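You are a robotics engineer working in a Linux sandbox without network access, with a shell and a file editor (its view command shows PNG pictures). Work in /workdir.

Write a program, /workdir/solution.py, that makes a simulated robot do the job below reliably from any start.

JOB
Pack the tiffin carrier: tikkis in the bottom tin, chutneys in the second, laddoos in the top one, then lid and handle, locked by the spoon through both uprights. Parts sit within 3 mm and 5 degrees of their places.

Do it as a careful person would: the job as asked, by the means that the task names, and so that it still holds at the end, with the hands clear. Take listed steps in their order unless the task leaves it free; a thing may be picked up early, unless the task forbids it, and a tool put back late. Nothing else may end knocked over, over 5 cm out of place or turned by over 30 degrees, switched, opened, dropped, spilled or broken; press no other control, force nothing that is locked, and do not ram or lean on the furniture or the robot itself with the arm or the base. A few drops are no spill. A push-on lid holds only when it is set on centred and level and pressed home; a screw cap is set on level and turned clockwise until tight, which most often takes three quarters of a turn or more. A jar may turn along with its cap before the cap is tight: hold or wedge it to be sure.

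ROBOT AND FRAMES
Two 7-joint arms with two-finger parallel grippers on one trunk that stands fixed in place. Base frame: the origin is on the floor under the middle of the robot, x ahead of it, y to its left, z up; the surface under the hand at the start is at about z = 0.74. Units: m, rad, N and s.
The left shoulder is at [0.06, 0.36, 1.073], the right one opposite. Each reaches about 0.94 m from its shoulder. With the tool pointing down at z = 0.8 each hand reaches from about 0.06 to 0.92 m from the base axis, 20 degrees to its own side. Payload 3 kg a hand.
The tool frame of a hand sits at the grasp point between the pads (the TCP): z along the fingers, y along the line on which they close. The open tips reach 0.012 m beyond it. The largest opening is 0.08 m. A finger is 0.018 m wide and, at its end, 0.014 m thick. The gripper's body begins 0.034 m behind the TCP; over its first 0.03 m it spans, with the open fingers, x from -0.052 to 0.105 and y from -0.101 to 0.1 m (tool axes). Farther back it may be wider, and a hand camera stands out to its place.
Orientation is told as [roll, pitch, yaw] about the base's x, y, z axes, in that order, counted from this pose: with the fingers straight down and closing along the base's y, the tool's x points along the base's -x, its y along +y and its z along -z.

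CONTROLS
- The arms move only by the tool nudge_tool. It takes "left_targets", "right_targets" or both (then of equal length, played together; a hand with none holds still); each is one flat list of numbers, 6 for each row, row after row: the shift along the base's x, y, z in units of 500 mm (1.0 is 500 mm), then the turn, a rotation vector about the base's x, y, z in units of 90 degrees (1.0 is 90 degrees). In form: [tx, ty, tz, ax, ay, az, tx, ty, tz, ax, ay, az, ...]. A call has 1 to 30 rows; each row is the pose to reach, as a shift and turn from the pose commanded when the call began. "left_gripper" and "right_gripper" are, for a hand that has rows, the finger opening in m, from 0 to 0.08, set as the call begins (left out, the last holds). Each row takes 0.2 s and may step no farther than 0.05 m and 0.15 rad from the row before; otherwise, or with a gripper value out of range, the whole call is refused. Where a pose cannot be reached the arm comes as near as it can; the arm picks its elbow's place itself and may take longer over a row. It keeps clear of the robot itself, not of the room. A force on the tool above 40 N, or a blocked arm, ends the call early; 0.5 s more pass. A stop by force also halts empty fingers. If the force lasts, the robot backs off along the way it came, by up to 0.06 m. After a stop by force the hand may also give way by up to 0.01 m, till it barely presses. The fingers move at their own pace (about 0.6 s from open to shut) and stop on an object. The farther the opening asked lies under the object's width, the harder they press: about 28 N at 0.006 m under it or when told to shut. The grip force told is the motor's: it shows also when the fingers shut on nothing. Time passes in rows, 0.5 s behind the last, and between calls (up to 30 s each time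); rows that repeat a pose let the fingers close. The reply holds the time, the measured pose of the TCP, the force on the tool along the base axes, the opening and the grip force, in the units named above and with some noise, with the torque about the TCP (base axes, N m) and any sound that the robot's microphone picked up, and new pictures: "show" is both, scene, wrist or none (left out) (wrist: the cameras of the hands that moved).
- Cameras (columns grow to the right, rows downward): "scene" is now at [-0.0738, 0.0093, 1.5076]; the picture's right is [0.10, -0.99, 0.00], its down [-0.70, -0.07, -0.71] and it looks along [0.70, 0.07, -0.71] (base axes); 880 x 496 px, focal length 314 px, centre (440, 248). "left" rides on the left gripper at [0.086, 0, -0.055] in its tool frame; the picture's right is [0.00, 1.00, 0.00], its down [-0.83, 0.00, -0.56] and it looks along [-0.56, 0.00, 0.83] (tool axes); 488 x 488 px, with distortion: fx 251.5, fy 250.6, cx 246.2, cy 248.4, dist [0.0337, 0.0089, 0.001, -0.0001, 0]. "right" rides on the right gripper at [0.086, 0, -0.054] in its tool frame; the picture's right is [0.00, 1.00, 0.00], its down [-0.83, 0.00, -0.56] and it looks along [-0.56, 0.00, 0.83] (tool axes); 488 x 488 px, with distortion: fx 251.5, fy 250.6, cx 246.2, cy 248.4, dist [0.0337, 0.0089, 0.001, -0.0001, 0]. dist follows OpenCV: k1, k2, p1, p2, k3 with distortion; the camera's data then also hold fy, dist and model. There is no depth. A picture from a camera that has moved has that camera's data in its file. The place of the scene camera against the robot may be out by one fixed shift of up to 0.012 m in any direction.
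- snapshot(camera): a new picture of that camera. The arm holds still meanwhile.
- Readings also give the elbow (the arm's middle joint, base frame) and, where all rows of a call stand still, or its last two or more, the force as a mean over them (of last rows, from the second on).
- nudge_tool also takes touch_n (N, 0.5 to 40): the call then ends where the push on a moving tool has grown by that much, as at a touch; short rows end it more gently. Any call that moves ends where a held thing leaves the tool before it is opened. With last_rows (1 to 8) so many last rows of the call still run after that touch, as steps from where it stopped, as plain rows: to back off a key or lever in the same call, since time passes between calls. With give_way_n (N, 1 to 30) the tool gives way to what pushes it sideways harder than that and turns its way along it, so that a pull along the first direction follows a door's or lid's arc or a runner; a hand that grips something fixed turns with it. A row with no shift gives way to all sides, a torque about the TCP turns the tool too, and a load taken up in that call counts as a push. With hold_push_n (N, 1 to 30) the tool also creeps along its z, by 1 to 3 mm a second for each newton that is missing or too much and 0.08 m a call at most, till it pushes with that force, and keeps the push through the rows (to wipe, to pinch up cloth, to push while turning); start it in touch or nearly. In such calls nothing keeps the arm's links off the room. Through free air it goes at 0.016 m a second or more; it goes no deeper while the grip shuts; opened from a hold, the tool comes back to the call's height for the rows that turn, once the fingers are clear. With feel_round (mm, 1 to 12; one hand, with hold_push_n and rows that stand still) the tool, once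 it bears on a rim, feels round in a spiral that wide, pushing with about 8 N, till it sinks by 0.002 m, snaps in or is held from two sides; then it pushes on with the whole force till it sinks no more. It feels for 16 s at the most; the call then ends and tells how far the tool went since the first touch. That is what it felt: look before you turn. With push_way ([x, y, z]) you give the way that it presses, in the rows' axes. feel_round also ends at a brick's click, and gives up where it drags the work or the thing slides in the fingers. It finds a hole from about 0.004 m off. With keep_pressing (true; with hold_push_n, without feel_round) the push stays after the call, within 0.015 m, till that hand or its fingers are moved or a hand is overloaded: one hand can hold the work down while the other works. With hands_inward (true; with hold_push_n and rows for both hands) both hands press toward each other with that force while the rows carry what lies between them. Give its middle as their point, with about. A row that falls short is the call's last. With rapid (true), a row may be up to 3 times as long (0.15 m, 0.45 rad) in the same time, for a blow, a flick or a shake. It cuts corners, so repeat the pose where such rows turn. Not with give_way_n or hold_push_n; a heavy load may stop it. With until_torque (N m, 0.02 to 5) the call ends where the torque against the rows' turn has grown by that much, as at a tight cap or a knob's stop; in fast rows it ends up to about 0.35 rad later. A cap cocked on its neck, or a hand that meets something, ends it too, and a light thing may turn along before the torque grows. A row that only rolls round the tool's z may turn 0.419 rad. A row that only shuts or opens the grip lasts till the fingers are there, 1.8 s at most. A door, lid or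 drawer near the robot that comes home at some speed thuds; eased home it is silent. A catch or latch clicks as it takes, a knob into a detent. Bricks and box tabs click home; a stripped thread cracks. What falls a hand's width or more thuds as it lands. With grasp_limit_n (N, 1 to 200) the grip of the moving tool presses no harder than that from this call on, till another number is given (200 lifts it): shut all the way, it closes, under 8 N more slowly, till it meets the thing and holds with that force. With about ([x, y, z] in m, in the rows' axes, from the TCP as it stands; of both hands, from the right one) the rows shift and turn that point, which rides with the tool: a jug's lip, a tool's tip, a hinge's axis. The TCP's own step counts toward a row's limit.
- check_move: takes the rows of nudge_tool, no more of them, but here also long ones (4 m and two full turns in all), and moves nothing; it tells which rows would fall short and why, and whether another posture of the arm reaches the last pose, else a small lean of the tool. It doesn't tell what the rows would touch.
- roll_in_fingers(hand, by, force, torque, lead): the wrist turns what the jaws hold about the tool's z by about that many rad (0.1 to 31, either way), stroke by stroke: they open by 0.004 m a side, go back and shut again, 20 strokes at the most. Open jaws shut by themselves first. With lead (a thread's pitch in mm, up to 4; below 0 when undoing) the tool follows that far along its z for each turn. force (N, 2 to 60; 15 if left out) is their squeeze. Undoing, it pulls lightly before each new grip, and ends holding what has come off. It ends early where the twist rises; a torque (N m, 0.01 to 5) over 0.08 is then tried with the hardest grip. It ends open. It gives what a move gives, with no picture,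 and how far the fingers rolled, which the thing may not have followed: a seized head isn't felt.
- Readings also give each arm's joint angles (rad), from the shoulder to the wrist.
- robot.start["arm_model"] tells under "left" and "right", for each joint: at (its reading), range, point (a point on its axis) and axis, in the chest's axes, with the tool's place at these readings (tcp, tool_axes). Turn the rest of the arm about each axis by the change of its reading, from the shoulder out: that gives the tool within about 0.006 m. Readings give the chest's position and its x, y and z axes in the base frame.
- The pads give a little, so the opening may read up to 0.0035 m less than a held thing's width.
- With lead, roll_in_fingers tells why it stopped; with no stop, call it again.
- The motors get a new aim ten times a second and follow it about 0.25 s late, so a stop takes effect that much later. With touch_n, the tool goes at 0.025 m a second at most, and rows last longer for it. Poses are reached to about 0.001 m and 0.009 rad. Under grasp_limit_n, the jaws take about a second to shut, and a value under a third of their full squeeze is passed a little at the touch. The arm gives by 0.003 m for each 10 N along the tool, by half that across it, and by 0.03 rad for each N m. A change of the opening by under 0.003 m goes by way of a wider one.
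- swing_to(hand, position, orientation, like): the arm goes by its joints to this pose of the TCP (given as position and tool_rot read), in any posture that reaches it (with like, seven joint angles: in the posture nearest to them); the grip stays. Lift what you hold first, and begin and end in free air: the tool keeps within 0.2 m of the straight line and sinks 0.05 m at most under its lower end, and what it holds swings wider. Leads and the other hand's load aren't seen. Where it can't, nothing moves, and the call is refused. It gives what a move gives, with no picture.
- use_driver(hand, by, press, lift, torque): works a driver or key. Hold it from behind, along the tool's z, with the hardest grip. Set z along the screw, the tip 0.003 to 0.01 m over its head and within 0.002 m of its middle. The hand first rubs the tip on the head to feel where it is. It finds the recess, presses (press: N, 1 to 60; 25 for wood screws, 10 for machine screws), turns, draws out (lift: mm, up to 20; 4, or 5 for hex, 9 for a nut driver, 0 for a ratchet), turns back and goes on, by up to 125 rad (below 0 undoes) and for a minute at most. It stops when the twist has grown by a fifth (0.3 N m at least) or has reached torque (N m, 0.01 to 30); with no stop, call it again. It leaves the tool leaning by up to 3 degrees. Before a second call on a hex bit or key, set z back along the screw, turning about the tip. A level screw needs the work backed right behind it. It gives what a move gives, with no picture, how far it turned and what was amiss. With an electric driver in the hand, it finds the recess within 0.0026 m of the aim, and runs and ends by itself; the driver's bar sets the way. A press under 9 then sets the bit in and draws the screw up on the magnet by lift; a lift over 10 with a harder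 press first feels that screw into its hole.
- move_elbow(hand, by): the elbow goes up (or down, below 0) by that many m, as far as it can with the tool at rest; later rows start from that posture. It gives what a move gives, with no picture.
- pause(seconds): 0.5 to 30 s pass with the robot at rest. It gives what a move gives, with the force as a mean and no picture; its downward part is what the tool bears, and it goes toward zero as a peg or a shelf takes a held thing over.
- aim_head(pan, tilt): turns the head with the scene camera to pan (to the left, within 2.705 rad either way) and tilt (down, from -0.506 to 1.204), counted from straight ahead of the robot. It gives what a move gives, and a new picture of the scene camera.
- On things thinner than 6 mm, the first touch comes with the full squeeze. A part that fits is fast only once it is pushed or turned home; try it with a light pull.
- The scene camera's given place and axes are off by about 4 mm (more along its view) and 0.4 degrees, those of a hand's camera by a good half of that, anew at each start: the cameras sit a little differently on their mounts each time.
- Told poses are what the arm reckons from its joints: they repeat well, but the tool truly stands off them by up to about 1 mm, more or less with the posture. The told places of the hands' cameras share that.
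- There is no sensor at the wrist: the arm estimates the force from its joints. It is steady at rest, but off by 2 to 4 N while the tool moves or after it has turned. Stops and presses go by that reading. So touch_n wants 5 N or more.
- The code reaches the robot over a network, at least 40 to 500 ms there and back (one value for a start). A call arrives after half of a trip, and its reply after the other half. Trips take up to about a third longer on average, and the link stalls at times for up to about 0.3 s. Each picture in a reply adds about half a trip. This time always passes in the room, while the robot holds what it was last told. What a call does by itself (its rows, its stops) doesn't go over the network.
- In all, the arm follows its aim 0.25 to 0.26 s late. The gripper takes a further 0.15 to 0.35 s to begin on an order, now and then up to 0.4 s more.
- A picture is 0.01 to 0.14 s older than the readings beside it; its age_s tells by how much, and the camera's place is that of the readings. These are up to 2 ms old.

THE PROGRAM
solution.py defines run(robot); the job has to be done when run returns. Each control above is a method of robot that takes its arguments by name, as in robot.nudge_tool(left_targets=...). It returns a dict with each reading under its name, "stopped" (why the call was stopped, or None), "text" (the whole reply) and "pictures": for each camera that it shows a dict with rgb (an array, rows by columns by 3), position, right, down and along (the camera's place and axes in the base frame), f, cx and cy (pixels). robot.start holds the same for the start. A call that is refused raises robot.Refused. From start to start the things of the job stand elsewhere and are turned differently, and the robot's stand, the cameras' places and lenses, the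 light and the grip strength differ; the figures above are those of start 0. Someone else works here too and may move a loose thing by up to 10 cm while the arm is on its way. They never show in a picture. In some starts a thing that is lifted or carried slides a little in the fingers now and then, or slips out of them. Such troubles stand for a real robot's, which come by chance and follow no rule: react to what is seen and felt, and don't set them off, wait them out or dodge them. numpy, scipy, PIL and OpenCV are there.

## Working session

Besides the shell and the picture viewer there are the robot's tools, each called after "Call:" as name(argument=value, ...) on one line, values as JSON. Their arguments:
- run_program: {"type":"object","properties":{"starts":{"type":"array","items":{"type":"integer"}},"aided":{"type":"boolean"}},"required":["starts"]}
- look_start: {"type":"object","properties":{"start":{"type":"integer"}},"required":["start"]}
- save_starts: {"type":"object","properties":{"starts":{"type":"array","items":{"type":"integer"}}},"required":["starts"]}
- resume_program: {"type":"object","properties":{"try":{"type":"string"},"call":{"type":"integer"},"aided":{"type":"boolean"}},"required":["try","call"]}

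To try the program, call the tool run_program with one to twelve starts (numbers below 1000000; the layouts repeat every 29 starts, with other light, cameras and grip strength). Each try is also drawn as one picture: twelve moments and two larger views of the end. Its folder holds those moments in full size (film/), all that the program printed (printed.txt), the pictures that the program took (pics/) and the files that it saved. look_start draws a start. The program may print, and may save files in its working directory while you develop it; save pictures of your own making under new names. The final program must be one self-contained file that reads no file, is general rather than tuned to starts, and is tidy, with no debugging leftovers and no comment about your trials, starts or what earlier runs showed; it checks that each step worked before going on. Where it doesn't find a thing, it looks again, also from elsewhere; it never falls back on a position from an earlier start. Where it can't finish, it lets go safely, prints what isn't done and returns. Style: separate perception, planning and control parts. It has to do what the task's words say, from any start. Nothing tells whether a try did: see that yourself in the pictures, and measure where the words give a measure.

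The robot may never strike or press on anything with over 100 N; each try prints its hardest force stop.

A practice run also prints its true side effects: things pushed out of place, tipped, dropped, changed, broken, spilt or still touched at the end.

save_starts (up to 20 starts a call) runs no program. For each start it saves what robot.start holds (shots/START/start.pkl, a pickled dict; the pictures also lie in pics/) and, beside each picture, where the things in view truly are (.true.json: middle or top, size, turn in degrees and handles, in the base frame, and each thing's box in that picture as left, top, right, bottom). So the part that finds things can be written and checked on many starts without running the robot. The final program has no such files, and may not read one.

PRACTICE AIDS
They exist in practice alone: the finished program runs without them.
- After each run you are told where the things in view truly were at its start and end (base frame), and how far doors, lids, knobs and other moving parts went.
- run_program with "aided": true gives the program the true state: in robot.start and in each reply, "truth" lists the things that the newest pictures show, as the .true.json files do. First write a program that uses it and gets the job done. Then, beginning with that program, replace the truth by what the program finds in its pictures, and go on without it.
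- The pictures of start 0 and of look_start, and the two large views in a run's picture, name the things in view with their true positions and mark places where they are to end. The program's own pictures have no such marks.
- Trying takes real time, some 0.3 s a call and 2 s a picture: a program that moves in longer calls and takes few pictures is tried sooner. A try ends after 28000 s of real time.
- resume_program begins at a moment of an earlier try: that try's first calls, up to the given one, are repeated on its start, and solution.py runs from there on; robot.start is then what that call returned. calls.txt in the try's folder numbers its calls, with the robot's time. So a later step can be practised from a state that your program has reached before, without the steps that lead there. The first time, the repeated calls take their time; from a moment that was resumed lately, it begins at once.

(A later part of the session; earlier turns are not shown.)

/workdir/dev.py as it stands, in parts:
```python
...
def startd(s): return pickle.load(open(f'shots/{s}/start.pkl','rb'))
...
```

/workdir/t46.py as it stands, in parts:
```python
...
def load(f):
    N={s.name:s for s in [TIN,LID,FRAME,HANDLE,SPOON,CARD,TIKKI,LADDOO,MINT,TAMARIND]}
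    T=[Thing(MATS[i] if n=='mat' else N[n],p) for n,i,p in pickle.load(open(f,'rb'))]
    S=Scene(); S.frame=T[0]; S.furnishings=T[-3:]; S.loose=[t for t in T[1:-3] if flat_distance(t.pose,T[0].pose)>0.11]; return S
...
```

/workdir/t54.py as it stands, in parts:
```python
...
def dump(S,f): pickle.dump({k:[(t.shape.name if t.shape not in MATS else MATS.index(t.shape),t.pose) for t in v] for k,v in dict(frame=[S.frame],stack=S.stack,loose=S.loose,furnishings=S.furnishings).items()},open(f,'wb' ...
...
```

View /workdir/v/sv.png

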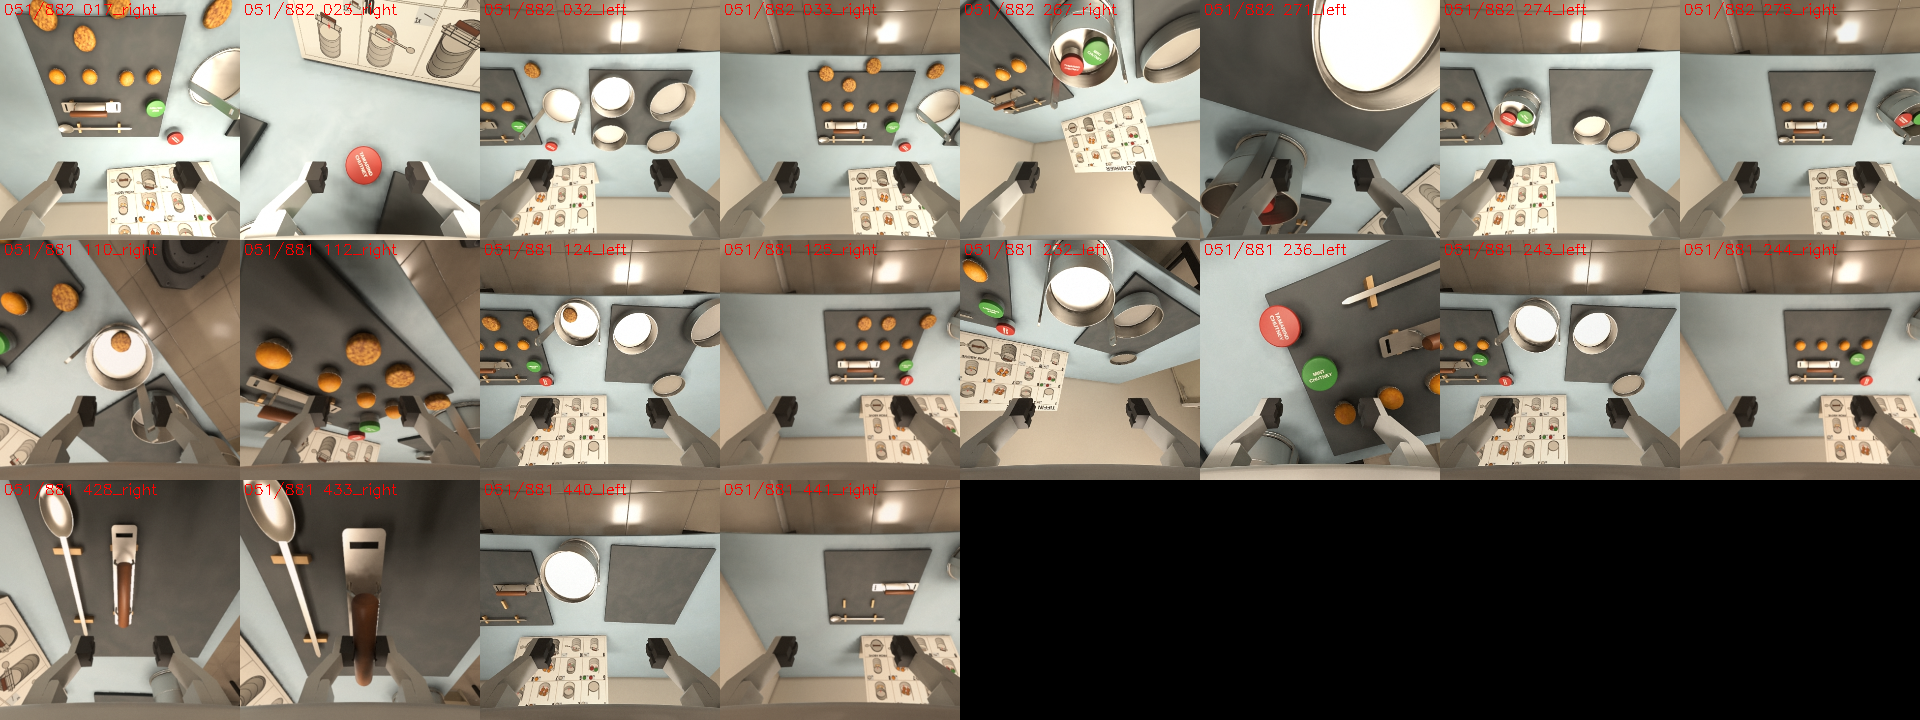

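```bash
cd /workdir; python3 chk.py 051 879:0.617,0.139,91 881:0.591,0.096,90 882:0.686,0.027,97 886:0.61,0.086,90 890:0.598,0.088,90 892:0.607,0.087,90
```

```text
879 [0.5, 1.5, 0.3, 0.6] [0.5, 0.7] [1.3, 0.4, 0.6, 0.6]
881 [0.3, 0.5, 0.9, 0.2] [0.3, 1.1] [0.7, 1.4, 0.9, 0.7]
882 [0.8, 0.4, 0.5, 1.3] [1.3, 1.9] [0.4, 1.5, 1.0, 1.5]
886 [1.0, 1.2, 0.8, 1.3] [1.4, 1.1] [0.5, 1.1, 0.6, 0.9]
890 [0.9, 1.1, 0.7, 0.6] [1.1, 2.3] [1.5, 1.2, 0.9, 0.3]
892 [0.6, 1.0, 1.2, 1.3] [1.1, 0.2] [1.0, 1.3, 2.1, 1.9]
```

```bash
cd /workdir; sed -n 15,60p runs/051_start882/calls.txt | tr '\n' ';'; python3 - <<'E'
import cv2,numpy as np
d='runs/051_start882/film/'
a=[cv2.imread(d+n) for n in('01_54s.png','02_79s.png')]
print(a[0].shape)
cv2.imwrite('v/f882.png',np.hstack(a))
E
cat src/50_plan.py
```

```text
15 12.0 s snapshot;16 45.2 s nudge_tool;17 49.4 s nudge_tool;18 53.6 s nudge_tool;19 53.7 s snapshot;20 55.1 s nudge_tool;21 57.8 s nudge_tool;22 62.5 s nudge_tool;23 66.5 s nudge_tool;24 67.8 s swing_to;25 71.0 s nudge_tool;26 71.1 s snapshot;27 71.2 s snapshot;28 73.7 s nudge_tool;29 73.7 s snapshot;30 73.8 s snapshot;31 76.1 s nudge_tool;32 76.2 s snapshot;33 76.3 s snapshot;34 78.5 s nudge_tool;35 78.6 s snapshot;36 78.7 s snapshot;37 81.1 s nudge_tool;38 81.2 s snapshot;39 81.3 s snapshot;40 114.5 s nudge_tool;41 118.5 s nudge_tool;42 122.7 s nudge_tool;43 122.7 s snapshot;44 124.2 s nudge_tool;45 127.0 s nudge_tool;46 129.2 s nudge_tool;47 130.8 s nudge_tool;48 130.8 s snapshot;49 132.4 s nudge_tool;50 137.0 s nudge_tool;51 141.8 s nudge_tool;52 141.9 s snapshot;53 144.8 s nudge_tool;54 145.9 s nudge_tool;55 147.7 s nudge_tool;56 147.8 s snapshot;57 152.3 s nudge_tool;58 152.4 s snapshot;59 155.7 s nudge_tool;60 155.7 s snapshot;(400, 640, 3)

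# ============================================================================
# Planning: room and reach
# ============================================================================

SHOULDERS = {"left": np.array([0.06, 0.36, 1.073]), "right": np.array([0.06, -0.36, 1.073])}
MIDDLE_TWIST = {"left": -45 * DEG, "right": 45 * DEG}
CAMERA_PLACE, CAMERA_DEPRESSION = np.array([0.086, 0, -0.054]), 56 * DEG
FINGER_WIDTH = 0.018
UPPER_ARM, FOREARM, FOREARM_KINK = 0.327, 0.393, 12 * DEG
CARRY_Z, REST_REACH = 0.822, 0.6
WRIST_REACH, WRIST_RISE = 0.716, 0.11  # from the shoulder; the rise is that over the carrier
MARGINS = np.array([1, 2, 3, 5, 8, 12, 22])  # sideways clearances, in mm
MARGIN_COSTS = np.array([6, 3.7, 2.2, 1, 0.4, 0.1, 0])
LIFT_COST = 400


def tapered(spacing, *sections):
    """Points on the end and sides of a block whose sections are (z, x from, x to, y from, y to)."""
    def slab(z, x0, x1, y0, y1, filled=False):
        points = Box((x0, y0, z), (x1, y1, z)).skin(spacing)
        rim = np.isin(points[:, 0], (x0, x1)) | np.isin(points[:, 1], (y0, y1))
        return np.unique(points[rim | filled], axis=0)

    return np.vstack([slab(*sections[0], filled=True)] + [
        slab(*section) for a, b in zip(sections, sections[1:])
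        for section in np.linspace(a, b, len(ticks(b[0], a[0], spacing)))[1:]])


FINGER = tapered(0.003, (0.012, -0.009, 0.009, 0, 0.014), (-0.004, -0.009, 0.009, 0, 0.015),
                 (-0.025, -0.0105, 0.0105, 0, 0.0264), (-0.034, -0.0105, 0.0105, 0, 0.0264))
HAND_BODY = np.vstack([
    tapered(0.005, (-0.0335, -0.016, 0.016, -0.099, 0.099), (-0.038, -0.020, 0.020, -0.103, 0.103),
            (-0.107, -0.027, 0.027, -0.103, 0.103)),
    tapered(0.005, *[(z, -0.054, -0.028, -0.018, 0.018) for z in (-0.043, -0.082)]),  # drive
    tapered(0.005, *[(z, 0.071, 0.109, -0.023, 0.023) for z in (-0.046, -0.082)]),  # camera
    tapered(0.005, *[(z, 0.028, 0.075, -0.012, 0.012) for z in (-0.066, -0.09)]),  # its stalk
    tapered(0.005, *[(z, -0.040, 0.040, 0.02, 0.089) for z in (-0.110, -0.145)]),  # wrist's bulge
    Cup(0.047, -0.27, -0.107, -0.107).skin(0.005)])


def hand_points(opening):
    """Points on the hand, in the tool frame."""
    finger = FINGER + opening / 2 * Y
    return np.vstack([finger, finger * (1, -1, 1), HAND_BODY])


def twist_of(side, tools):
    """How far the last joint is from the middle of its range, roughly."""
    yaw = np.arctan2(-tools[..., 1, 0] - tools[..., 0, 1], tools[..., 1, 1] - tools[..., 0, 0])
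    return wrap(yaw - bearing(tools[..., :3, 3] - SHOULDERS[side]) - MIDDLE_TWIST[side])


def wrist_of(side, tools):
    """The middle of the wrist and the axis that it bends about."""
    axis = tools[..., :3, 2]
    behind = tools[..., :3, 3] - 0.207 * axis
    hinge = unit(np.cross(axis, SHOULDERS[side] - behind))
    return behind + 0.088 * np.cross(hinge, axis), hinge


def arm_underside(side, tools):
    """Per tool pose: points under the wrist and the forearm, with the elbow up."""
    wrist, hinge = wrist_of(side, tools)
    back = SHOULDERS[side] - wrist
    cosine = (norm(back) ** 2 + FOREARM ** 2 - UPPER_ARM ** 2) / (2 * FOREARM * norm(back))
    slope = (np.arcsin(unit(back)[:, 2]) + np.arccos(cosine.clip(-1, 1)) + FOREARM_KINK)[:, None]
    forearm = np.cos(slope) * heading(bearing(back)) + np.sin(slope) * Z
    middles = ([wrist + across * np.cross(hinge, Z) for across in (-0.02, 0.02)]
               + [wrist + length * forearm for length in (0.04, 0.08, 0.12, 0.16)])
    return np.stack([middle + along * hinge - 0.056 * Z
                     for along in np.linspace(-0.1, 0.1, 7) for middle in middles], 1)


def posture_cost(side, tools):
    """0 for a comfortable pose, more near the arm's limits, infinite beyond them."""
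    to_wrist = wrist_of(side, tools)[0] - SHOULDERS[side]
    stretch = np.hypot(norm(to_wrist[..., :2]), np.maximum(abs(to_wrist[..., 2]), WRIST_RISE))
    strains = np.array([1 + (stretch - WRIST_REACH) / 0.061, (0.42 - norm(to_wrist)) / 0.15,
                        (abs(twist_of(side, tools)) - 120 * DEG) / (32 * DEG),
                        (-0.2 - (unit(to_wrist) * tools[..., :3, 2]).sum(-1)) / 0.3]).clip(0)
    return np.where(strains.max(0) > 1, np.inf, 3 * (strains ** 2).sum(0)
                    + 0.05 * abs(twist_of(side, tools) + MIDDLE_TWIST[side]))


def drawn_in(side, tool):
    """A tool pose moved toward the shoulder as far as it takes to bring it within reach."""
    to_wrist = wrist_of(side, tool)[0] - SHOULDERS[side]
    return shifted(tool, min(0, WRIST_REACH - norm(to_wrist)) * unit(to_wrist * (1, 1, 0)))


def rest_poses(things):
    """Where the hands wait: not far beyond the mats, since a wall may stand beside the table."""
    mats = [thing.position[1] for thing in things if thing.shape in MATS]
    asides = {"left": max(mats, default=0) - 0.04, "right": min(mats, default=0) + 0.04}
    ranges = {"left": (0.2, 0.45), "right": (-0.25, 0.0)}
    angles = {side: np.arcsin(np.clip(asides[side], *ranges[side]) / REST_REACH) for side in asides}
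    return {side: make_pose(SHOULDERS[side] - 0.06 * Z + REST_REACH * heading(angle), TOOL_DOWN)
            for side, angle in angles.items()}


class Relief:
    """The height of what stands on the table, per square mm, widened by each of the margins."""

    def __init__(self, things, shunned=()):
        """Tool poses like the shunned ones cost more."""
        self.shunned = shunned
        left, right = (rest[1, 3] for rest in rest_poses(things).values())
        self.lanes = {"left": (right + 0.27, left + 0.03), "right": (right - 0.03, left - 0.27)}
        heights = np.full(2 * np.array(MAP_SIZE), TABLE_Z, np.float32)
        for thing in things:
            skin = thing.skin()
            np.maximum.at(heights, cells_of(skin, 2), skin[:, 2].astype(np.float32))
        layers = []
        for step in np.diff(MARGINS, prepend=0):
            disc = norm(np.dstack(np.mgrid[-step:step + 1, -step:step + 1])) <= step + 0.45
            layers.append(heights := cv2.dilate(heights, disc.astype(np.uint8)))
        self.layers = np.dstack(layers)

    def heights(self, points):
        return self.layers[cells_of(points, 2)]

    def lifts(self, side, tools, points):
        """Per tool pose and margin: how far a hand with these points must rise to be clear."""
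        points = points @ tools[:, :3, :3].transpose(0, 2, 1) + tools[:, None, :3, 3]
        arm = arm_underside(side, tools)
        for_hand = (self.heights(points) - points[..., 2:].astype(np.float32)).max(1) + 0.0012
        for_arm = (self.heights(arm)[..., -1:] - arm[..., 2:]).max(1)
        return np.maximum(for_hand, for_arm)

    def cheapest(self, side, tools, points, most_lift, extra=0.0):
        """Of several tool poses the best: its cost, the lift that it needs, and its index."""
        costs, lifts = posture_cost(side, tools) + extra, np.zeros(len(tools))
        low, high = self.lanes[side]
        across = np.array([tools[:, 1, 3], wrist_of(side, tools)[0][:, 1]])
        costs[(across.min(0) < low) | (across.max(0) > high)] = np.inf
        for tool in self.shunned:
            costs += 4 * (np.abs(tools - tool) < (0.2, 0.2, 0.2, 0.02)).all((1, 2))
        totals = costs.copy()
        for thinning, count in [(29, len(tools)), (5, 48), (1, 16)]:
            order = np.argsort(totals)
            kept = order[:count][np.isfinite(totals[order[:count]])]
            totals[:] = np.inf
            if len(kept):
                needed = self.lifts(side, tools[kept], points[::thinning]).clip(0)
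                prices = np.where(needed > most_lift, np.inf, MARGIN_COSTS + LIFT_COST * needed)
                totals[kept] = costs[kept] + prices.min(1)
                lifts[kept] = needed[np.arange(len(kept)), prices.argmin(1)]
        return totals.min(), lifts[totals.argmin()], totals.argmin()

    def gate(self, side, tool, points):
        """The roomiest pose a little above a tight one, to come and go by."""
        offsets = revolved([(0, 0.055), (0.004, 0.055), (0.008, 0.055)], 0.005)
        gates = np.array([shifted(tool, offset) for offset in offsets])
        return gates[(self.lifts(side, gates, points) <= 0).sum(1).argmax()]

    def route(self, side, start, goal, points):
        """A path that rises from the start, passes over everything and comes down on the goal."""
        stops, shoulder = [start, goal], SHOULDERS[side]
        twist = twist_of(side, goal) - twist_of(side, start)
        twist += wrap(bearing(goal[:3, 3] - shoulder) - bearing(start[:3, 3] - shoulder))
        if abs(twist) > 2.4:
            upright = turn(twist / 2 * Z) @ turn_onto(start[:3, 2], -Z) @ start[:3, :3]
            stops.insert(1, make_pose((start[:3, 3] + goal[:3, 3]) / 2, upright))
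        between = [drawn_in(side, blend(a, b, share)) for a, b in zip(stops, stops[1:])
                   for share in np.arange(20) / 20]
        path = [start, *between[1:], goal]
        needed = [tool[2, 3] + max(0, lift + 0.015, CARRY_Z - apply(tool, points)[:, 2].min())
                  for tool, lift in zip(path, self.lifts(side, np.array(path), points[::3])[:, -1])]
        needed = ndimage.maximum_filter1d(needed, 3)
        arch = np.minimum(np.maximum.accumulate(needed), np.maximum.accumulate(needed[::-1])[::-1])
        return [shifted(tool, (z - tool[2, 3]) * Z) for tool, z in zip(path, arch)] + [goal]


# ============================================================================
# Planning: grips
# ============================================================================

ALL_SPINS = np.arange(0, 360, 3) * DEG
AHEAD = np.arange(-30, 31, 15) * DEG


class Grip:
    """A way to hold a shape: the spot on it, where on the pads that lies, and the hand's lean."""

    def __init__(self, spot, width, pad=(0, 0, 0), yaw=0, pitch=0, roll=0, spins=ALL_SPINS,
                 force=200, room=0.016, slack=0.0, cost=0.0):
        lean = turn(yaw * DEG * Z) @ turn(roll * DEG * X) @ turn(pitch * DEG * Y)
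        self.tool = make_pose(spot, lean @ TOOL_DOWN) @ make_pose(-np.array(pad))
        self.width, self.spins, self.force, self.slack = width, spins, force, slack
        self.opening, self.release = width + room, width + 0.004
        self.cost = cost + (np.hypot(pitch, roll) / 25) ** 2


def food_grips(shape, height, depth, leans, offsets=(0,), cost=0):
    return [Grip(height * Z, 2 * shape.radius, (offset * np.sign(pitch), 0, depth), pitch=pitch,
                 force=10, room=room, slack=0.002, cost=cost + 2 * (room < 0.01) + 300 * offset)
            for pitch in dict.fromkeys([*leans, *(-lean for lean in leans)])
            for offset in offsets for room in (0.016, 0.007)]


def rim_grips(height, depth):
    return [Grip((0, TIN_WALL / 2 - TIN_RADIUS, height - depth), TIN_WALL, pitch=pitch, room=0.014)
            for pitch in range(-70, 71, 10)]


GRIPS = {
    TIKKI: food_grips(TIKKI, 0.0, 0.005, (0, 11, 14, 17, 20, 30, 40, 50, 60), (0, 0.003)),
    LADDOO: food_grips(LADDOO, 0.0, 0.005, range(0, 64, 9)),
    **dict.fromkeys(CHUTNEYS, food_grips(MINT, 0.012, 0.006, range(0, 73, 6))),
    TIN: rim_grips(TIN_HEIGHT, 0.013),
    LID: rim_grips(LID_HEIGHT, -0.004),
    FRAME: [Grip((UPRIGHT_X, 0, 0.146), 0.0025, yaw=yaw, pitch=pitch, spins=(0, np.pi), room=0.02)
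            for yaw in (-90, 90) for pitch in (0, -15, 15, -30, 30)],
    HANDLE: [Grip(GRIP_Z * Z, 2 * GRIP_RADIUS, 0.003 * Z, pitch=pitch, roll=roll, spins=(0, np.pi),
                  room=0.024, cost=abs(pitch) / 15)
             for pitch in (0, -20, 20) for roll in (0, -15, 15, -30, 30, -45, 45)],
    SPOON: [Grip((along - STEM_HALF, 0, STEM_HEIGHT / 2), STEM_WIDTH, depth * Z, pitch=pitch,
                 spins=(0,), room=0.012)
            for along, depth, pitch in [(0.012, 0.004, 0), (0.012, 0.004, -15),
                                        (0.0125, 0.0035, -30)]],
}
ENDWISE_GRIPS = [Grip((0, 0, 0), 0.036, 0.005 * Z, roll=side * roll, force=10, slack=0.004)
                 for roll in range(60, 131, 10) for side in (-1, 1)]
RESCUE_GRIPS = {  # for food that lies deep in a tin, in a tight place or toppled
    TIKKI: food_grips(TIKKI, 0.003, 0.009, [0, *range(11, 33, 3)], cost=2),
    LADDOO: food_grips(LADDOO, 0.0, 0.007, range(18, 154, 9), cost=2) + ENDWISE_GRIPS,
    **dict.fromkeys(CHUTNEYS,
                    food_grips(MINT, 0.003, 0.006, range(72, 177, 8), cost=2) + ENDWISE_GRIPS),
}
SHALLOW_GRIPS = {  # enough to draw food along a tin's floor
    TIKKI: RESCUE_GRIPS[TIKKI],
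    **dict.fromkeys(CHUTNEYS, food_grips(MINT, 0.013, 0.0095, (16, 18, 20), (0, 0.004), cost=2)),
}
EDGE_TOUCHES = [Grip((0, PLATE_HALF, 0.004), 0, 0.012 * Z, yaw=90 * way, pitch=104 * way,
                     spins=(0, np.pi), room=0) for way in (-1, 1)]  # on a toppled handle's plate
SPOON_MIDDLE_GRIPS = [
    Grip((along, 0, STEM_HEIGHT / 2), STEM_WIDTH, 0.005 * Z, yaw=yaw, roll=roll, spins=(0,),
         room=0.012, slack=0.011, cost=20 * (along + 0.055))
    for along in (-0.055, -0.04, -0.025) for yaw in (0, 180) for roll in range(-64, 65, 8)]


def spun(pose, spins):
    """A pose turned about its own z, by one angle or by each of several."""
    turns = np.tile(np.eye(4), np.shape(spins) + (1, 1))
    turns[..., :3, :3] = turn(np.multiply.outer(spins, Z))
    return pose @ turns


def backed_off(tool, distance):
    """A tool pose drawn back as steeply as it can be with the pads sliding along their faces."""
    closing = tool[:3, 1]
    return shifted(tool, distance * unit(Z - closing[2] * closing))


class Transfer:
    """How one hand moves one thing: the grip, the thing's spin at both ends, and lifts."""

    def __init__(self, cost, side, grip, spin, raised, goal, goal_spin, drop):
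        self.cost, self.side, self.grip, self.spin, self.raised = cost, side, grip, spin, raised
        self.goal, self.goal_spin, self.drop = goal, goal_spin, drop


def plan_transfer(relief, thing, goals, most_drop=0.0, sides=("right", "left"), grips=None):
    """The cheapest way to bring a thing to one of the goal poses, or None."""
    best = None
    for grip in sorted(grips or GRIPS[thing.shape], key=lambda grip: grip.cost) if goals else []:
        taking, leaving = hand_points(grip.opening), hand_points(grip.release)
        holds = spun(np.eye(4), grip.spins) @ grip.tool
        for side in sides:
            cost = grip.cost + 0.7 * sides.index(side)
            if best and cost >= best.cost:
                continue
            take, raised, first = relief.cheapest(side, thing.pose @ holds, taking, grip.slack)
            if take == np.inf or best and cost + take >= best.cost:
                continue
            ends = np.vstack([shifted(goal, raised * Z) @ holds for goal in goals])
            tilts = np.repeat([tilt_of(goal) - tilt_of(goals[0]) for goal in goals], len(holds))
            leave, drop, last = relief.cheapest(side, ends, leaving, most_drop, 8 * tilts)
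            if cost + take + leave < (best.cost if best else np.inf):
                best = Transfer(cost + take + leave, side, grip, grip.spins[first], raised,
                                last // len(holds), grip.spins[last % len(holds)], drop)
    return best


# ============================================================================
# Planning: places
# ============================================================================

EASY = 13  # a transfer that costs more is too tight to be the first choice
SELF_RIGHTING = 15 * DEG  # food that is let go with this tilt falls upright
HALF_WAY_UP = 65 * DEG, 105 * DEG  # food that lies head down is turned to such a tilt first


def free_distance(things):
    """Per cell of the table map: how far the nearest of the things is."""
    free = np.ones(MAP_SIZE, np.uint8)
    for thing in things:
        free[cells_of(thing.skin())] = 0
    return cv2.distanceTransform(free, cv2.DIST_L2, 5) * CELL


def viewpoint(relief, side, target, distance, depression, azimuths=ALL_SPINS[::5], keep_from=None):
    """A free tool pose from which a hand's camera looks down on a point at about some angle."""
    points = hand_points(0.08)
    other_hand = None if keep_from is None else cKDTree(keep_from)
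    for farther in np.linspace(0, 1, 6):
        angle = depression + 0.4 * farther * (40 * DEG - depression)
        tools = []
        for azimuth, above in itertools.product(azimuths, (0, 12 * DEG, 24 * DEG)):
            pitch = np.clip(angle - above - CAMERA_DEPRESSION, -40 * DEG, 0)
            rotation = turn(azimuth * Z) @ turn(pitch * Y) @ TOOL_DOWN
            sight = np.cos(angle) * heading(azimuth) - np.sin(angle) * Z
            eye = target - (distance + 0.1 * farther) * sight
            tool = make_pose(eye - rotation @ CAMERA_PLACE, rotation)
            if not other_hand or other_hand.query(apply(tool, points[::3]))[0].min() > 0.035:
                tools.append(tool)
        if tools:
            cost, _, best = relief.cheapest(side, np.array(tools), points + 0.015 * Z, 0)
            if cost < np.inf:
                return tools[best]
    return None


def spoon_place(scene, roll=0.0):
    """Where the spoon lies with its bowl on one of the handle's rests and its stem on the other."""
    mat = [thing for thing in scene.furnishings if thing.shape is MATS[0]][0]
    first, second = (np.array([x, y, REST_Z - TABLE_Z]) for x, y in HANDLE_RESTS)
    span = norm(second - first)
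    slope = make_pose(rotation=turn(BOWL_DEPTH / span * Y))
    return (mat.pose @ level_pose(second + 0.006 * abs(roll) * Z, 90 * DEG) @ slope
            @ make_pose((STEM_HALF + BOWL_LENGTH / 2 - span) * X, turn(roll * X)))


def farther_shoulder():
    """Per cell of the table map: how far the farther one of the shoulders is."""
    return np.max([norm((MAP_POINTS - shoulder)[..., :2]) for shoulder in SHOULDERS.values()], 0)


def frame_stand(scene):
    """Where the empty frame should stand for both arms to work at it; that may be where it is."""
    frame = scene.frame
    beside_mats, beside_parts, beside_all = (
        free_distance(things) - FRAME_RADIUS
        for things in (scene.furnishings, scene.loose_ones(*STACK), scene.loose))
    covered = sum(~away_from([food], FRAME_RADIUS + 0.012 + food.shape.radius)
                  for food in scene.loose if food.shape.tint)
    far, from_left = farther_shoulder(), norm((MAP_POINTS - SHOULDERS["left"])[..., :2])
    costs = (far.clip(0.70) + 2 * (far - 0.81).clip(0) + 2 * (0.6 - from_left).clip(0)
             + 3 * (0.015 - beside_mats).clip(0) + (0.04 - beside_all).clip(0, 0.028)
             + 0.025 * covered + 0.1 * norm((MAP_POINTS - frame.position)[..., :2]))
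    askew = wrap(bearing(frame.pose[:3, 0]) - 90 * DEG, np.pi)
    allowed = (beside_mats > 0.006) & (beside_parts > 0.012) & scene.working_area(0.05)
    _, place, merit = next(peaks(np.where(allowed, -costs, -9), 1, 0.01))
    if merit == -9 or abs(askew) < 15 * DEG and costs[cells_of(frame.position)] + merit < 0.03:
        return frame.pose
    return level_pose((*place, TABLE_Z), 90 * DEG)


def is_hemmed_in(food, frame, furnishings):
    """Whether the carrier would cover a piece of food, or keep the hands from it in its turn."""
    turn_of_food = [food.shape in menu for menu in MENU].index(True)
    tins = [Thing(TIN, seat(frame, level)) for level in range(turn_of_food + 1)]
    plan = plan_transfer(Relief([frame, *tins, *furnishings]), food, [food.pose])
    return (flat_distance(food.pose, frame.pose) < FRAME_RADIUS + 0.01 + food.shape.radius
            or not plan or plan.cost > 14)


def side_step(scene, thing):
    """A shift, over free table, that takes the carrier away from a thing."""
    room = free_distance(scene.loose + scene.furnishings)
    shifts = revolved([(r, 0) for r in ticks(0, 0.08, 0.01)], 0.01)
    ways = scene.frame.position + np.multiply.outer(np.linspace(0, 1, 9), shifts)
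    least_room = min(room[cells_of(ways[0, 0])], FRAME_RADIUS + 0.004) - 0.002
    free = room[cells_of(ways)].min(0) > least_room
    enough = max(0.145, flat_distance(scene.frame.pose, thing.pose) + 0.05)
    merits = norm((ways[-1] - thing.position)[:, :2]).clip(0, enough) - 0.3 * norm(shifts)
    return shifts[np.argmax(merits * (free & scene.working_area(0.01)[cells_of(ways[-1])]))]


def parking_places(scene, food, tilt, keep_free):
    """Poses for a piece of food in free, flat places: with a tilt, or none if that is small."""
    others = [other for other in [*scene.besides(food), *keep_free] if other.shape not in MATS]
    frames = [other for other in others if other.shape is FRAME]
    floors, room = scene.floor_z(MAP_POINTS), free_distance(others)
    merits = 3 * room.clip(0, 0.06) + 2 * free_distance(frames).clip(0, 0.1) - farther_shoulder()
    allowed = (scene.level_ground(0.034) & scene.working_area(0.005)
               & (room > food.shape.radius + 0.01))
    places = []
    for cell, place, merit in peaks(np.where(allowed, merits, -9), 3, 0.04):
        upright = level_pose((*place, 0))
        poses = ([upright, *leanings(upright, [tilt], 4)] if tilt <= SELF_RIGHTING
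                 else leanings(upright, [tilt], 8))
        for pose in poses if merit > -9 else []:
            lowest = apply(pose, food.shape.skin)[:, 2].min()
            places.append(shifted(pose, (floors[cell] + 0.0015 - lowest) * Z))
    return places


def food_places(scene, food):
    """The unclaimed places for a piece of food on the top tin's floor, moved to where it fits."""
    shape, back = food.shape, inverse(scene.tin_floor())
    others = [(other.shape, apply(back, other.position)[:2])
              for other in scene.packed if other is not food]
    places = list(np.array(scene.menu()[shape]))
    for kind, spot in others:
        if kind is shape:
            places.pop(norm(places - spot).argmin())
    spots = revolved([(r, 0) for r in ticks(0, TIN_RADIUS - 0.006 - shape.radius, 0.001)], 0.001)
    spots = np.vstack([*places, spots[:, :2]])
    for kind, spot in others:
        spots = spots[norm(spots - spot) > shape.radius + kind.radius + 0.001]
    return [make_pose((*spots[norm(spots - place).argmin()], shape.height / 2))
            for place in places if len(spots)]


def lies_on_another(food):
    return food.position[2] > MAT_Z + food.shape.height / 2 + 0.005


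def goes_straight_in(food, plan, most_cost=EASY):
    """Whether a piece of food can be packed from where it lies, without being set down first."""
    return bool(plan) and plan.cost <= most_cost and tilt_of(food.pose) <= DEG
```

View /workdir/v/f882.png

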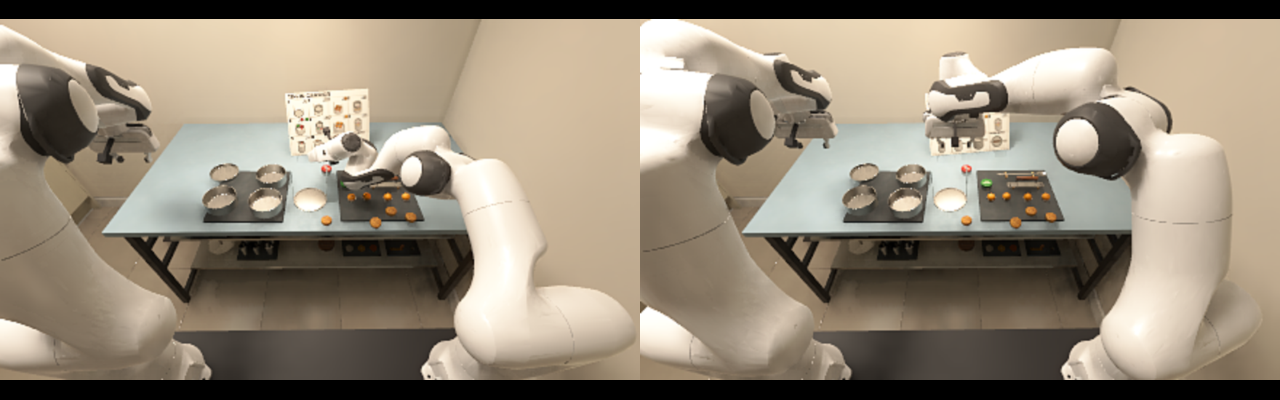

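```bash
cd /workdir; cp final.py final_v4.py; rm -rf src_bak_v4; cp -r src src_bak_v4; cat > solution.py <<'E'
import pickle
def run(robot):
    s=robot.start
    print(s['text'][:1500])
    a=robot.snapshot(camera='scene'); b=robot.snapshot(camera='left'); c=robot.snapshot(camera='right')
    pickle.dump({k:v for k,v in s.items() if k!='pictures'},open('state.pkl','wb'))
E
cat src/60_control.py; cat fk2.py
```

```text
# ============================================================================
# Control
# ============================================================================

ROW_UNITS = np.repeat([0.5, np.pi / 2], 3)
REST_SWIVEL = -0.25


class Trouble(Exception):
    """A step did not go as planned; the job looks again and tries anew."""


def require(condition, trouble):
    if not condition:
        raise Trouble(trouble)


def timed_legs(path, stride):
    """Cuts a path at its corners into legs of rows that speed up and slow down gently."""
    points = path[:1]
    for pose in path[1:]:
        if np.abs(step_between(points[-1], pose)).max() > 5e-5:
            points.append(pose)
    if len(points) == 1:
        return [points]
    steps = np.array([step_between(a, b) for a, b in zip(points, points[1:])])
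    steps /= np.repeat([stride, 0.135], 3)
    marks = np.r_[0, np.cumsum(np.maximum(norm(steps[:, :3]), norm(steps[:, 3:])))]
    corners = marks[np.r_[True, (unit(steps[1:]) * unit(steps[:-1])).sum(1) < 0.4, True]]
    cuts = np.unique(np.concatenate([ticks(a, b, 19) for a, b in zip(corners, corners[1:])]))
    legs = []
    for begin, length in zip(cuts, np.diff(cuts)):
        rows = np.arange(np.ceil(length + min(2, 2 * length)))
        speeds = np.minimum(3, np.minimum(rows + 1, len(rows) - rows))
        places = np.interp(begin + length * np.cumsum(speeds) / speeds.sum(), marks,
                           np.arange(len(points)))
        legs.append([blend(points[k], points[k + 1], place - k) for k, place in
                     zip(np.minimum(places.astype(int), len(points) - 2), places)])
    return legs


class Rig:
    """The robot, its latest readings and its two arms."""

    def __init__(self, robot):
        self.robot, self.readings = robot, dict(robot.start)
        self.arms = {side: Arm(self, side) for side in ("left", "right")}

    def call(self, control, **arguments):
        try:
            reply = getattr(self.robot, control)(**arguments)
        except self.robot.Refused as refusal:
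            raise Trouble(f"{control} was refused: {refusal}") from refusal
        self.readings.update(reply)
        return reply

    def nudge(self, rows, **options):
        """Plays rows of poses on one arm or both. Gives why that stopped early, or None."""
        count = max(map(len, rows.values()))
        for arm, poses in rows.items():
            steps = [step_between(arm.aim, pose) for pose in (poses + poses[-1:] * count)[:count]]
            options[arm.side + "_targets"] = (steps / ROW_UNITS).ravel().tolist()
        stopped = self.call("nudge_tool", **options)["stopped"]
        for arm, poses in rows.items():
            lost = stopped or arm.miss(poses[-1]) > 0.003
            arm.aim = blend(poses[-1], arm.pose, 1 if lost else 0.2)
        return stopped

    def go_both(self, goals):
        """Moves both arms straight through free air."""
        legs = {arm: timed_legs([arm.aim, goal], 0.045) for arm, goal in goals.items()}
        for k in range(max(map(len, legs.values()))):
            rows = {arm: own[k] + own[k][-1:] for arm, own in legs.items() if k < len(own)}
            if stopped := self.nudge(rows):
                raise Trouble(f"the arms were stopped: {stopped}")


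class Arm:
    """One arm with its gripper and camera."""

    def __init__(self, rig, side):
        self.rig, self.side = rig, side
        self.mount = inverse(self.pose) @ camera_pose(rig.readings["pictures"][side])
        self.mount_error = np.zeros(6)
        self.aim = self.pose  # the commanded pose, which rows count from

    def reading(self, name):
        return np.array(self.rig.readings[f"{self.side}_{name}"], float)

    @property
    def pose(self):
        attitude = Rotation.from_euler("xyz", self.reading("tool_rot")).as_matrix()
        return make_pose(self.reading("position"), attitude @ TOOL_DOWN)

    @property
    def opening(self):
        return float(self.reading("width"))

    @property
    def swivel(self):
        """The upper arm's roll, which drifts from move to move and swings the elbow out."""
        return self.reading("joint angles")[2]

    def straighten(self):
        """Resets the swivel. The hand must be in free air, pointing down and unturned."""
        inward = bearing(self.aim[:3, 3] - SHOULDERS[self.side]) * np.sign(MIDDLE_TWIST[self.side])
        self.aim = self.pose
        self.rig.call("swing_to", hand=self.side, position=self.reading("position").tolist(),
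                      orientation=self.reading("tool_rot").tolist(),
                      like=[inward - REST_SWIVEL, 0.2, REST_SWIVEL, 2.0, 0.0, 1.0, inward])

    def look(self, with_readings=False):
        """A view from the hand. Once the mount is calibrated, the arm's reading gives its place."""
        if with_readings:
            self.rig.nudge({self: [self.aim]}, show="wrist")
        else:
            self.rig.call("snapshot", camera=self.side)
        picture = dict(self.rig.readings["pictures"][self.side])
        tool = camera_pose(picture) @ inverse(self.mount)
        if self.mount_error.any():
            picture["position"] = picture["position"] + (self.reading("position") - tool[:3, 3])
            tool[:3, 3] = self.reading("position")
        view = View(picture, tool, self.opening)
        view.correct(self.mount_error)
        return view

    def play(self, path, stride, dwell=0, **options):
        """Follows a path in as few calls as it can. Gives why that stopped early, or None."""
        calls = []
        for leg in timed_legs([self.aim, *path], stride):
            if calls and len(calls[-1]) + len(leg) <= 22:
                calls[-1] += leg
            else:
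                calls.append(leg)
        calls[-1] += calls[-1][-1:] * dwell
        for rows in calls:
            if stopped := self.rig.nudge({self: rows}, **options):
                return stopped
        return None

    def miss(self, goal):
        """How far the tool is from a pose; a turn counts by what it moves 0.1 m away."""
        step = step_between(self.pose, goal)
        return max(norm(step[:3]), 0.1 * norm(step[3:]))

    def go(self, *path, stride=0.04, opening=None):
        """Follows a path through free air, setting the fingers on the way."""
        options = {} if opening is None else {self.side + "_gripper": opening}
        for way in (path, path[-1:]):
            if stopped := self.play(way, stride, dwell=1, **options):
                raise Trouble(f"the {self.side} arm was {stopped}")
            if self.miss(path[-1]) < 0.003:
                return
        raise Trouble(f"the {self.side} arm fell {self.miss(path[-1]):.3f} m short")

    def feel(self, *path, touch=9, stride=0.005):
        """Follows a path slowly until a touch. Gives how far from its end the tool stopped."""
        stopped = self.play(path, stride, touch_n=touch)
        if stopped: print("feel", (step_between(path[-1], self.pose) * 1e3).round(1), stopped[:70], self.reading("force"))  # DBG
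        if stopped and "as much as was asked" not in stopped:
            raise Trouble(f"the {self.side} arm was {stopped}")
        return norm(path[-1][:3, 3] - self.pose[:3, 3])

    def fingers(self, opening, force=200):
        self.rig.nudge({self: [self.aim]}, grasp_limit_n=force, **{self.side + "_gripper": opening})
        for _ in range(4):
            before = self.opening
            if abs(before - opening) < 0.001 or opening == 0 and self.reading("finger_force") > 5:
                break
            self.rig.call("pause", seconds=0.5)

import fake, lib, builtins, pickle, traceback
from fake import *
on=Fake.nudge_tool
def nt(s,**k):
    T0=dict(s.T)
    r=on(s,**k)
    for c in s.T:
        if c+'_targets' in k:
            rows=np.reshape(k[c+'_targets'],(-1,6))*np.repeat([.5,np.pi/2],3)
            P=np.array([stepped(T0[c],x) for x in rows]); d=norm(wrist_of(c,P)[0]-SHOULDERS[c])
            if d.max()>0.712: builtins.print(s.n,c,d.max().round(4),d[-1].round(4),P[-1,:3,3].round(3),np.round(s.r[c+'_joint angles'],2)[3],[f.name for f in traceback.extract_stack()[4:-4]],flush=True)
    return r
Fake.nudge_tool=nt
for a in sys.argv[1:]: builtins.print(a,dry(load(f'scenes/{a}.pkl')))
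```

Call:
resume_program(try="051_start882", call=21)

```text
start 882: the program ran to its end; ended at 58 s after 3 calls; force stops 0; side effects: tiffin laddoo0 is still touched; picture: runs/052_start882/film.png
truly, at the start (base frame, m): tiffin frame middle [0.686, 0.027, 0.824], turned 97.0 degrees; tiffin tin middle [0.631, 0.205, 0.776], turned -91.0 degrees; tiffin tin middle [0.648, 0.39, 0.776], turned 126.0 degrees; tiffin tin middle [0.796, 0.202, 0.776], turned -91.0 degrees; shallow tiffin lid middle [0.845, 0.43, 0.761], turned 54.0 degrees; fried tikki middle [0.559, -0.039, 0.748], turned 23.0 degrees; laddoo middle [0.668, -0.146, 0.768], turned -90.0 degrees; fried tikki middle [0.541, -0.228, 0.755], turned 18.0 degrees; laddoo middle [0.672, -0.21, 0.768], turned -33.0 degrees; fried tikki middle [0.595, -0.298, 0.76], turned 10.0 degrees; laddoo middle [0.668, -0.298, 0.768], turned -90.0 degrees; fried tikki middle [0.561, -0.368, 0.76], turned 19.0 degrees; laddoo middle [0.668, -0.374, 0.768], turned -90.0 degrees; mint chutney middle [0.747, -0.132, 0.768], turned -90.0 degrees; tamarind chutney middle [0.865, -0.047, 0.756], turned -134.0 degrees; carrying handle middle [0.75, -0.305, 0.787], turned -90.0 degrees
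truly, at the end (base frame, m): tiffin frame middle [0.686, 0.027, 0.824], turned 97.0 degrees; tiffin tin middle [0.631, 0.205, 0.776], turned -91.0 degrees; tiffin tin middle [0.648, 0.39, 0.776], turned 126.0 degrees; tiffin tin middle [0.796, 0.202, 0.776], turned -91.0 degrees; shallow tiffin lid middle [0.845, 0.43, 0.761], turned 54.0 degrees; fried tikki middle [0.559, -0.039, 0.748], turned 23.0 degrees; fried tikki middle [0.541, -0.228, 0.755], turned 18.0 degrees; laddoo middle [0.672, -0.21, 0.768], turned -33.0 degrees; fried tikki middle [0.595, -0.298, 0.76], turned 10.0 degrees; laddoo middle [0.668, -0.298, 0.768], turned -90.0 degrees; fried tikki middle [0.561, -0.368, 0.76], turned 19.0 degrees; tamarind chutney middle [0.865, -0.047, 0.756], turned -134.0 degrees; tiffin carrier leaflet middle [1.13, -0.064, 0.873], turned -82.0 degrees; food board middle [0.715, -0.26, 0.752], turned -90.0 degrees; tin board middle [0.715, 0.286, 0.746], turned -91.0 degrees
clock: 57.8
left_position: [0.6085, 0.6026, 1.0132]
left_tool_rot: [0.0, 0.0, 0.0]
left_force: [-1.8, 1.5, -0.3]
left_wrist_torque: [-0.2, -0.11, 0.09]
left_width: 0.0801
left_finger_force: 0.1
left_joint angles: [-0.023, 0.23, -0.415, 1.946, 0.112, 0.988, -0.49]
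left_elbow: [0.2049, 0.397, 1.363]
right_position: [0.8671, -0.0505, 0.7906]
right_tool_rot: [0.006, 0.855, -2.777]
right_force: [-0.1, 0.3, 0.1]
right_wrist_torque: [0.08, 0.1, 0.03]
right_width: 0.066
right_finger_force: 0.0
right_joint angles: [0.117, 1.358, 0.3, 0.929, -1.215, 0.068, -2.267]
right_elbow: [0.38, -0.298, 1.0628]
right joints allow a turn about the tool's z of: [6.109, -1.396]
the right forearm leant on something, up to 44 N
chest position: [-0.0003, -0.0, 1.0732]
chest axes: [[1.0, 0.0, 0.0003], [0.0, 1.0, 0.0], [-0.0003, 0.0, 1.0]]
head pan, tilt: [-0.007, 0.78]
hardest press of base, trunk or arm so far: 40 N
stops so far: 1
stopped in row 11 (right hand): the arm was blocked (forearm on something outside); the commanded pose is now the measured one
```

```bash
cd /workdir; cp final_v4.py solution.py; ls runs/052*/ runs/052*/pics runs/052*/film
```

```text
runs/052_start882/:
calls.txt
film
film.png
pics
printed.txt
solution.py
state.pkl

runs/052_start882/film:
00_0s.png
01_7s.png
02_7s.png
03_12s.png
04_12s.png
05_45s.png
06_45s.png
07_54s.png
08_54s.png
09_58s.png
10_58s.png
11_58s.png

runs/052_start882/pics:
027_scene.json
027_scene.png
028_left.json
028_left.png
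029_right.json
029_right.png
```

```bash
cd /workdir; cat fake.py; cat build.sh final.sh; cat > w1.py <<'E'
from dev import *
import pickle
s=pickle.load(open('runs/052_start882/state.pkl','rb'))
m=startd(1)['arm_model']['right']
print(m)
E
python3 w1.py
```

```text
"""dry run of the job on saved scenes with a perfect robot and perfect perception"""
import sys, lib, types, builtins
from t3 import *
from j3 import ik,fk,CH
class Fake:
    class Refused(Exception): pass
    def __init__(s):
        s.start=startd(1); s.r={k:v for k,v in s.start.items()}; s.T={c:tool_of(s.r,c) for c in('left','right')}; s.n=0; s.bad=[]; s.lim=np.full(7,9.); s.sw=0; s.ey=s.wy=0; s.swings=0
    def nudge_tool(s,**k):
        s.n+=1
        for c in s.T:
            if c+'_targets' in k:
                rows=np.reshape(k[c+'_targets'],(-1,6))*np.repeat([.5,np.pi/2],3); assert len(rows)<=30
                P=[s.T[c]]+[stepped(s.T[c],r) for r in rows]
                for a,b in zip(P,P[1:]):
                    d=step_between(a,b); assert norm(d[:3])<=.05 and norm(d[3:])<=.15
                m=s.start['arm_model'][c]; q=np.array(s.r[c+'_joint angles']); worst=0
                for a,b in zip(P,P[1:]):
                    if abs(a-b).max()<1e-6: continue
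                    q=ik(m,ik(m,q,blend(a,b,.5),its=1),b); F,ax,pt=fk(m,q); worst=max(worst,norm((CH@F)[:3,3]-b[:3,3]))
                    rng=np.array(m['range']); s.lim=np.minimum(s.lim,np.minimum(q-rng[:,0],rng[:,1]-q)); s.sw=max(s.sw,abs(np.arcsin(ax[3][2]))/DEG)
                    if c=='right': s.ey=min(s.ey,pt[3][1]); s.wy=min(s.wy,pt[4][1],b[1,3])
                if worst>0.002: s.bad.append((s.n,c,round(worst,3)))
                s.r[c+'_joint angles']=q
                s.T[c]=T=P[-1]; s.r[c+'_position']=T[:3,3]; s.r[c+'_tool_rot']=Rotation.from_matrix(T[:3,:3]@TOOL_DOWN).as_euler('xyz')
            if c+'_gripper' in k:
                w=k[c+'_gripper']; h=s.job.hold
                s.r[c+'_width']=h.plan.grip.width if w==0 and h else w; s.r[c+'_finger_force']=10
        return {**s.r,'stopped':None}
    def swing_to(s,hand,like,**k):
        s.swings+=1; s.r[hand+'_joint angles']=ik(s.start['arm_model'][hand],np.array(like),s.T[hand],its=8); return {**s.r,'stopped':None}
    def pause(s,**k): return {**s.r,'stopped':None}
def dry(S,verbose=False):
    out=[]
    def pr(*a):
        if a[0]=='take': out.append(f"{a[1][:4]} {a[2][0]} c{a[4]} l{a[6]}"+(f" d{a[10]:.0f}" if a[10]>1 else ''))
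        elif 'Trouble' in a[0] or a[0]=='slide' or verbose: out.append(' '.join(map(str,a)))
    lib.print=pr
    lib.Arm.look=lambda a,**k:types.SimpleNamespace(tool=a.pose,blockers=[])
    lib.follow=lambda *a:True; lib.fit_in_hand=lambda s,ih,*a:ih; lib.calibrate_mount=lambda v:np.ones(6); lib.Overlay=lambda *a:None
    lib.Scene.find_all=lambda s,v:True; lib.Scene.count_packed=lambda s,o:None
    lib.find_on_stack=lambda s,v:[s.arrived()]
    r=Fake(); job=r.job=Job(r); job.scene=S
    lib.find_food=lambda o,c,z,k,where:[t for t in S.loose if t.shape in c and where[cells_of(t.position)]]
    feel=lib.Arm.feel
    def f2(a,*p,**k):
        if a.opening==0 and len(S.stack)==5: S.arrived().pose=seat(S.frame,5)
        return feel(a,*p,**k)
    for a in job.rig.arms.values(): a.feel=types.MethodType(f2,a)
    lib.MOST_SETBACKS=2; t0=time.time(); job.work()
    return f"{r.n} calls {time.time()-t0:.0f}s frame {S.frame.position[:2].round(3)} left {job.not_done()} short {r.bad} lim {r.lim.round(2)} sw {r.sw:.0f} elbow {r.ey:.2f} wrist {r.wy:.2f} wall {min(t.position[1] for t in S.furnishings)-0.545:.2f} swings {r.swings}\n   "+' | '.join(out)
if __name__=='__main__':
    for s in sys.argv[1:]: builtins.print(s,dry(load(f'scenes/{s}.pkl')),flush=True)
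#!/bin/sh
cd /workdir; cat src/*.py > lib.py; python3 -c "import lib" && if [ -n "$1" ]; then cat lib.py "$@" > solution.py; fi
#!/bin/sh
cd /workdir; cat src/*.py | grep -v '# DBG' > final.py; python3 -c "import final" && [ "$1" = "use" ] && cp final.py solution.py; wc -l final.py
{'at': [0.25883, -0.17401, 0.0939, 2.18952, 0.01763, 1.12469, 0.34435], 'range': [[-2.86234, 2.86234], [-1.72788, 1.72788], [-2.86234, 2.86234], [0.10472, 3.03687], [-2.86234, 2.86234], [-0.57596, 3.12414], [-3.64774, 2.07694]], 'point': [[0.06, -0.36, 0.0], [0.06, -0.36, 0.0], [0.0071, -0.374, 0.3112], [0.0833, -0.3458, 0.3254], [0.4426, -0.2157, 0.2344], [0.4426, -0.2157, 0.2344], [0.5255, -0.186, 0.1275]], 'axis': [[0.0, 0.0, 1.0], [-0.2559, 0.9667, 0.0], [-0.1673, -0.0443, 0.9849], [-0.3442, 0.9388, -0.0162], [0.8497, 0.304, -0.4309], [-0.3371, 0.9415, -0.0003], [0.0008, -0.0001, -1.0]], 'slides': [False, False, False, False, False, False, False], 'tcp': [0.5256, -0.186, 0.0275], 'tool_axes': [[-1.0, 0.0005, -0.0008], [0.0005, 1.0, -0.0001], [0.0008, -0.0001, -1.0]]}
```

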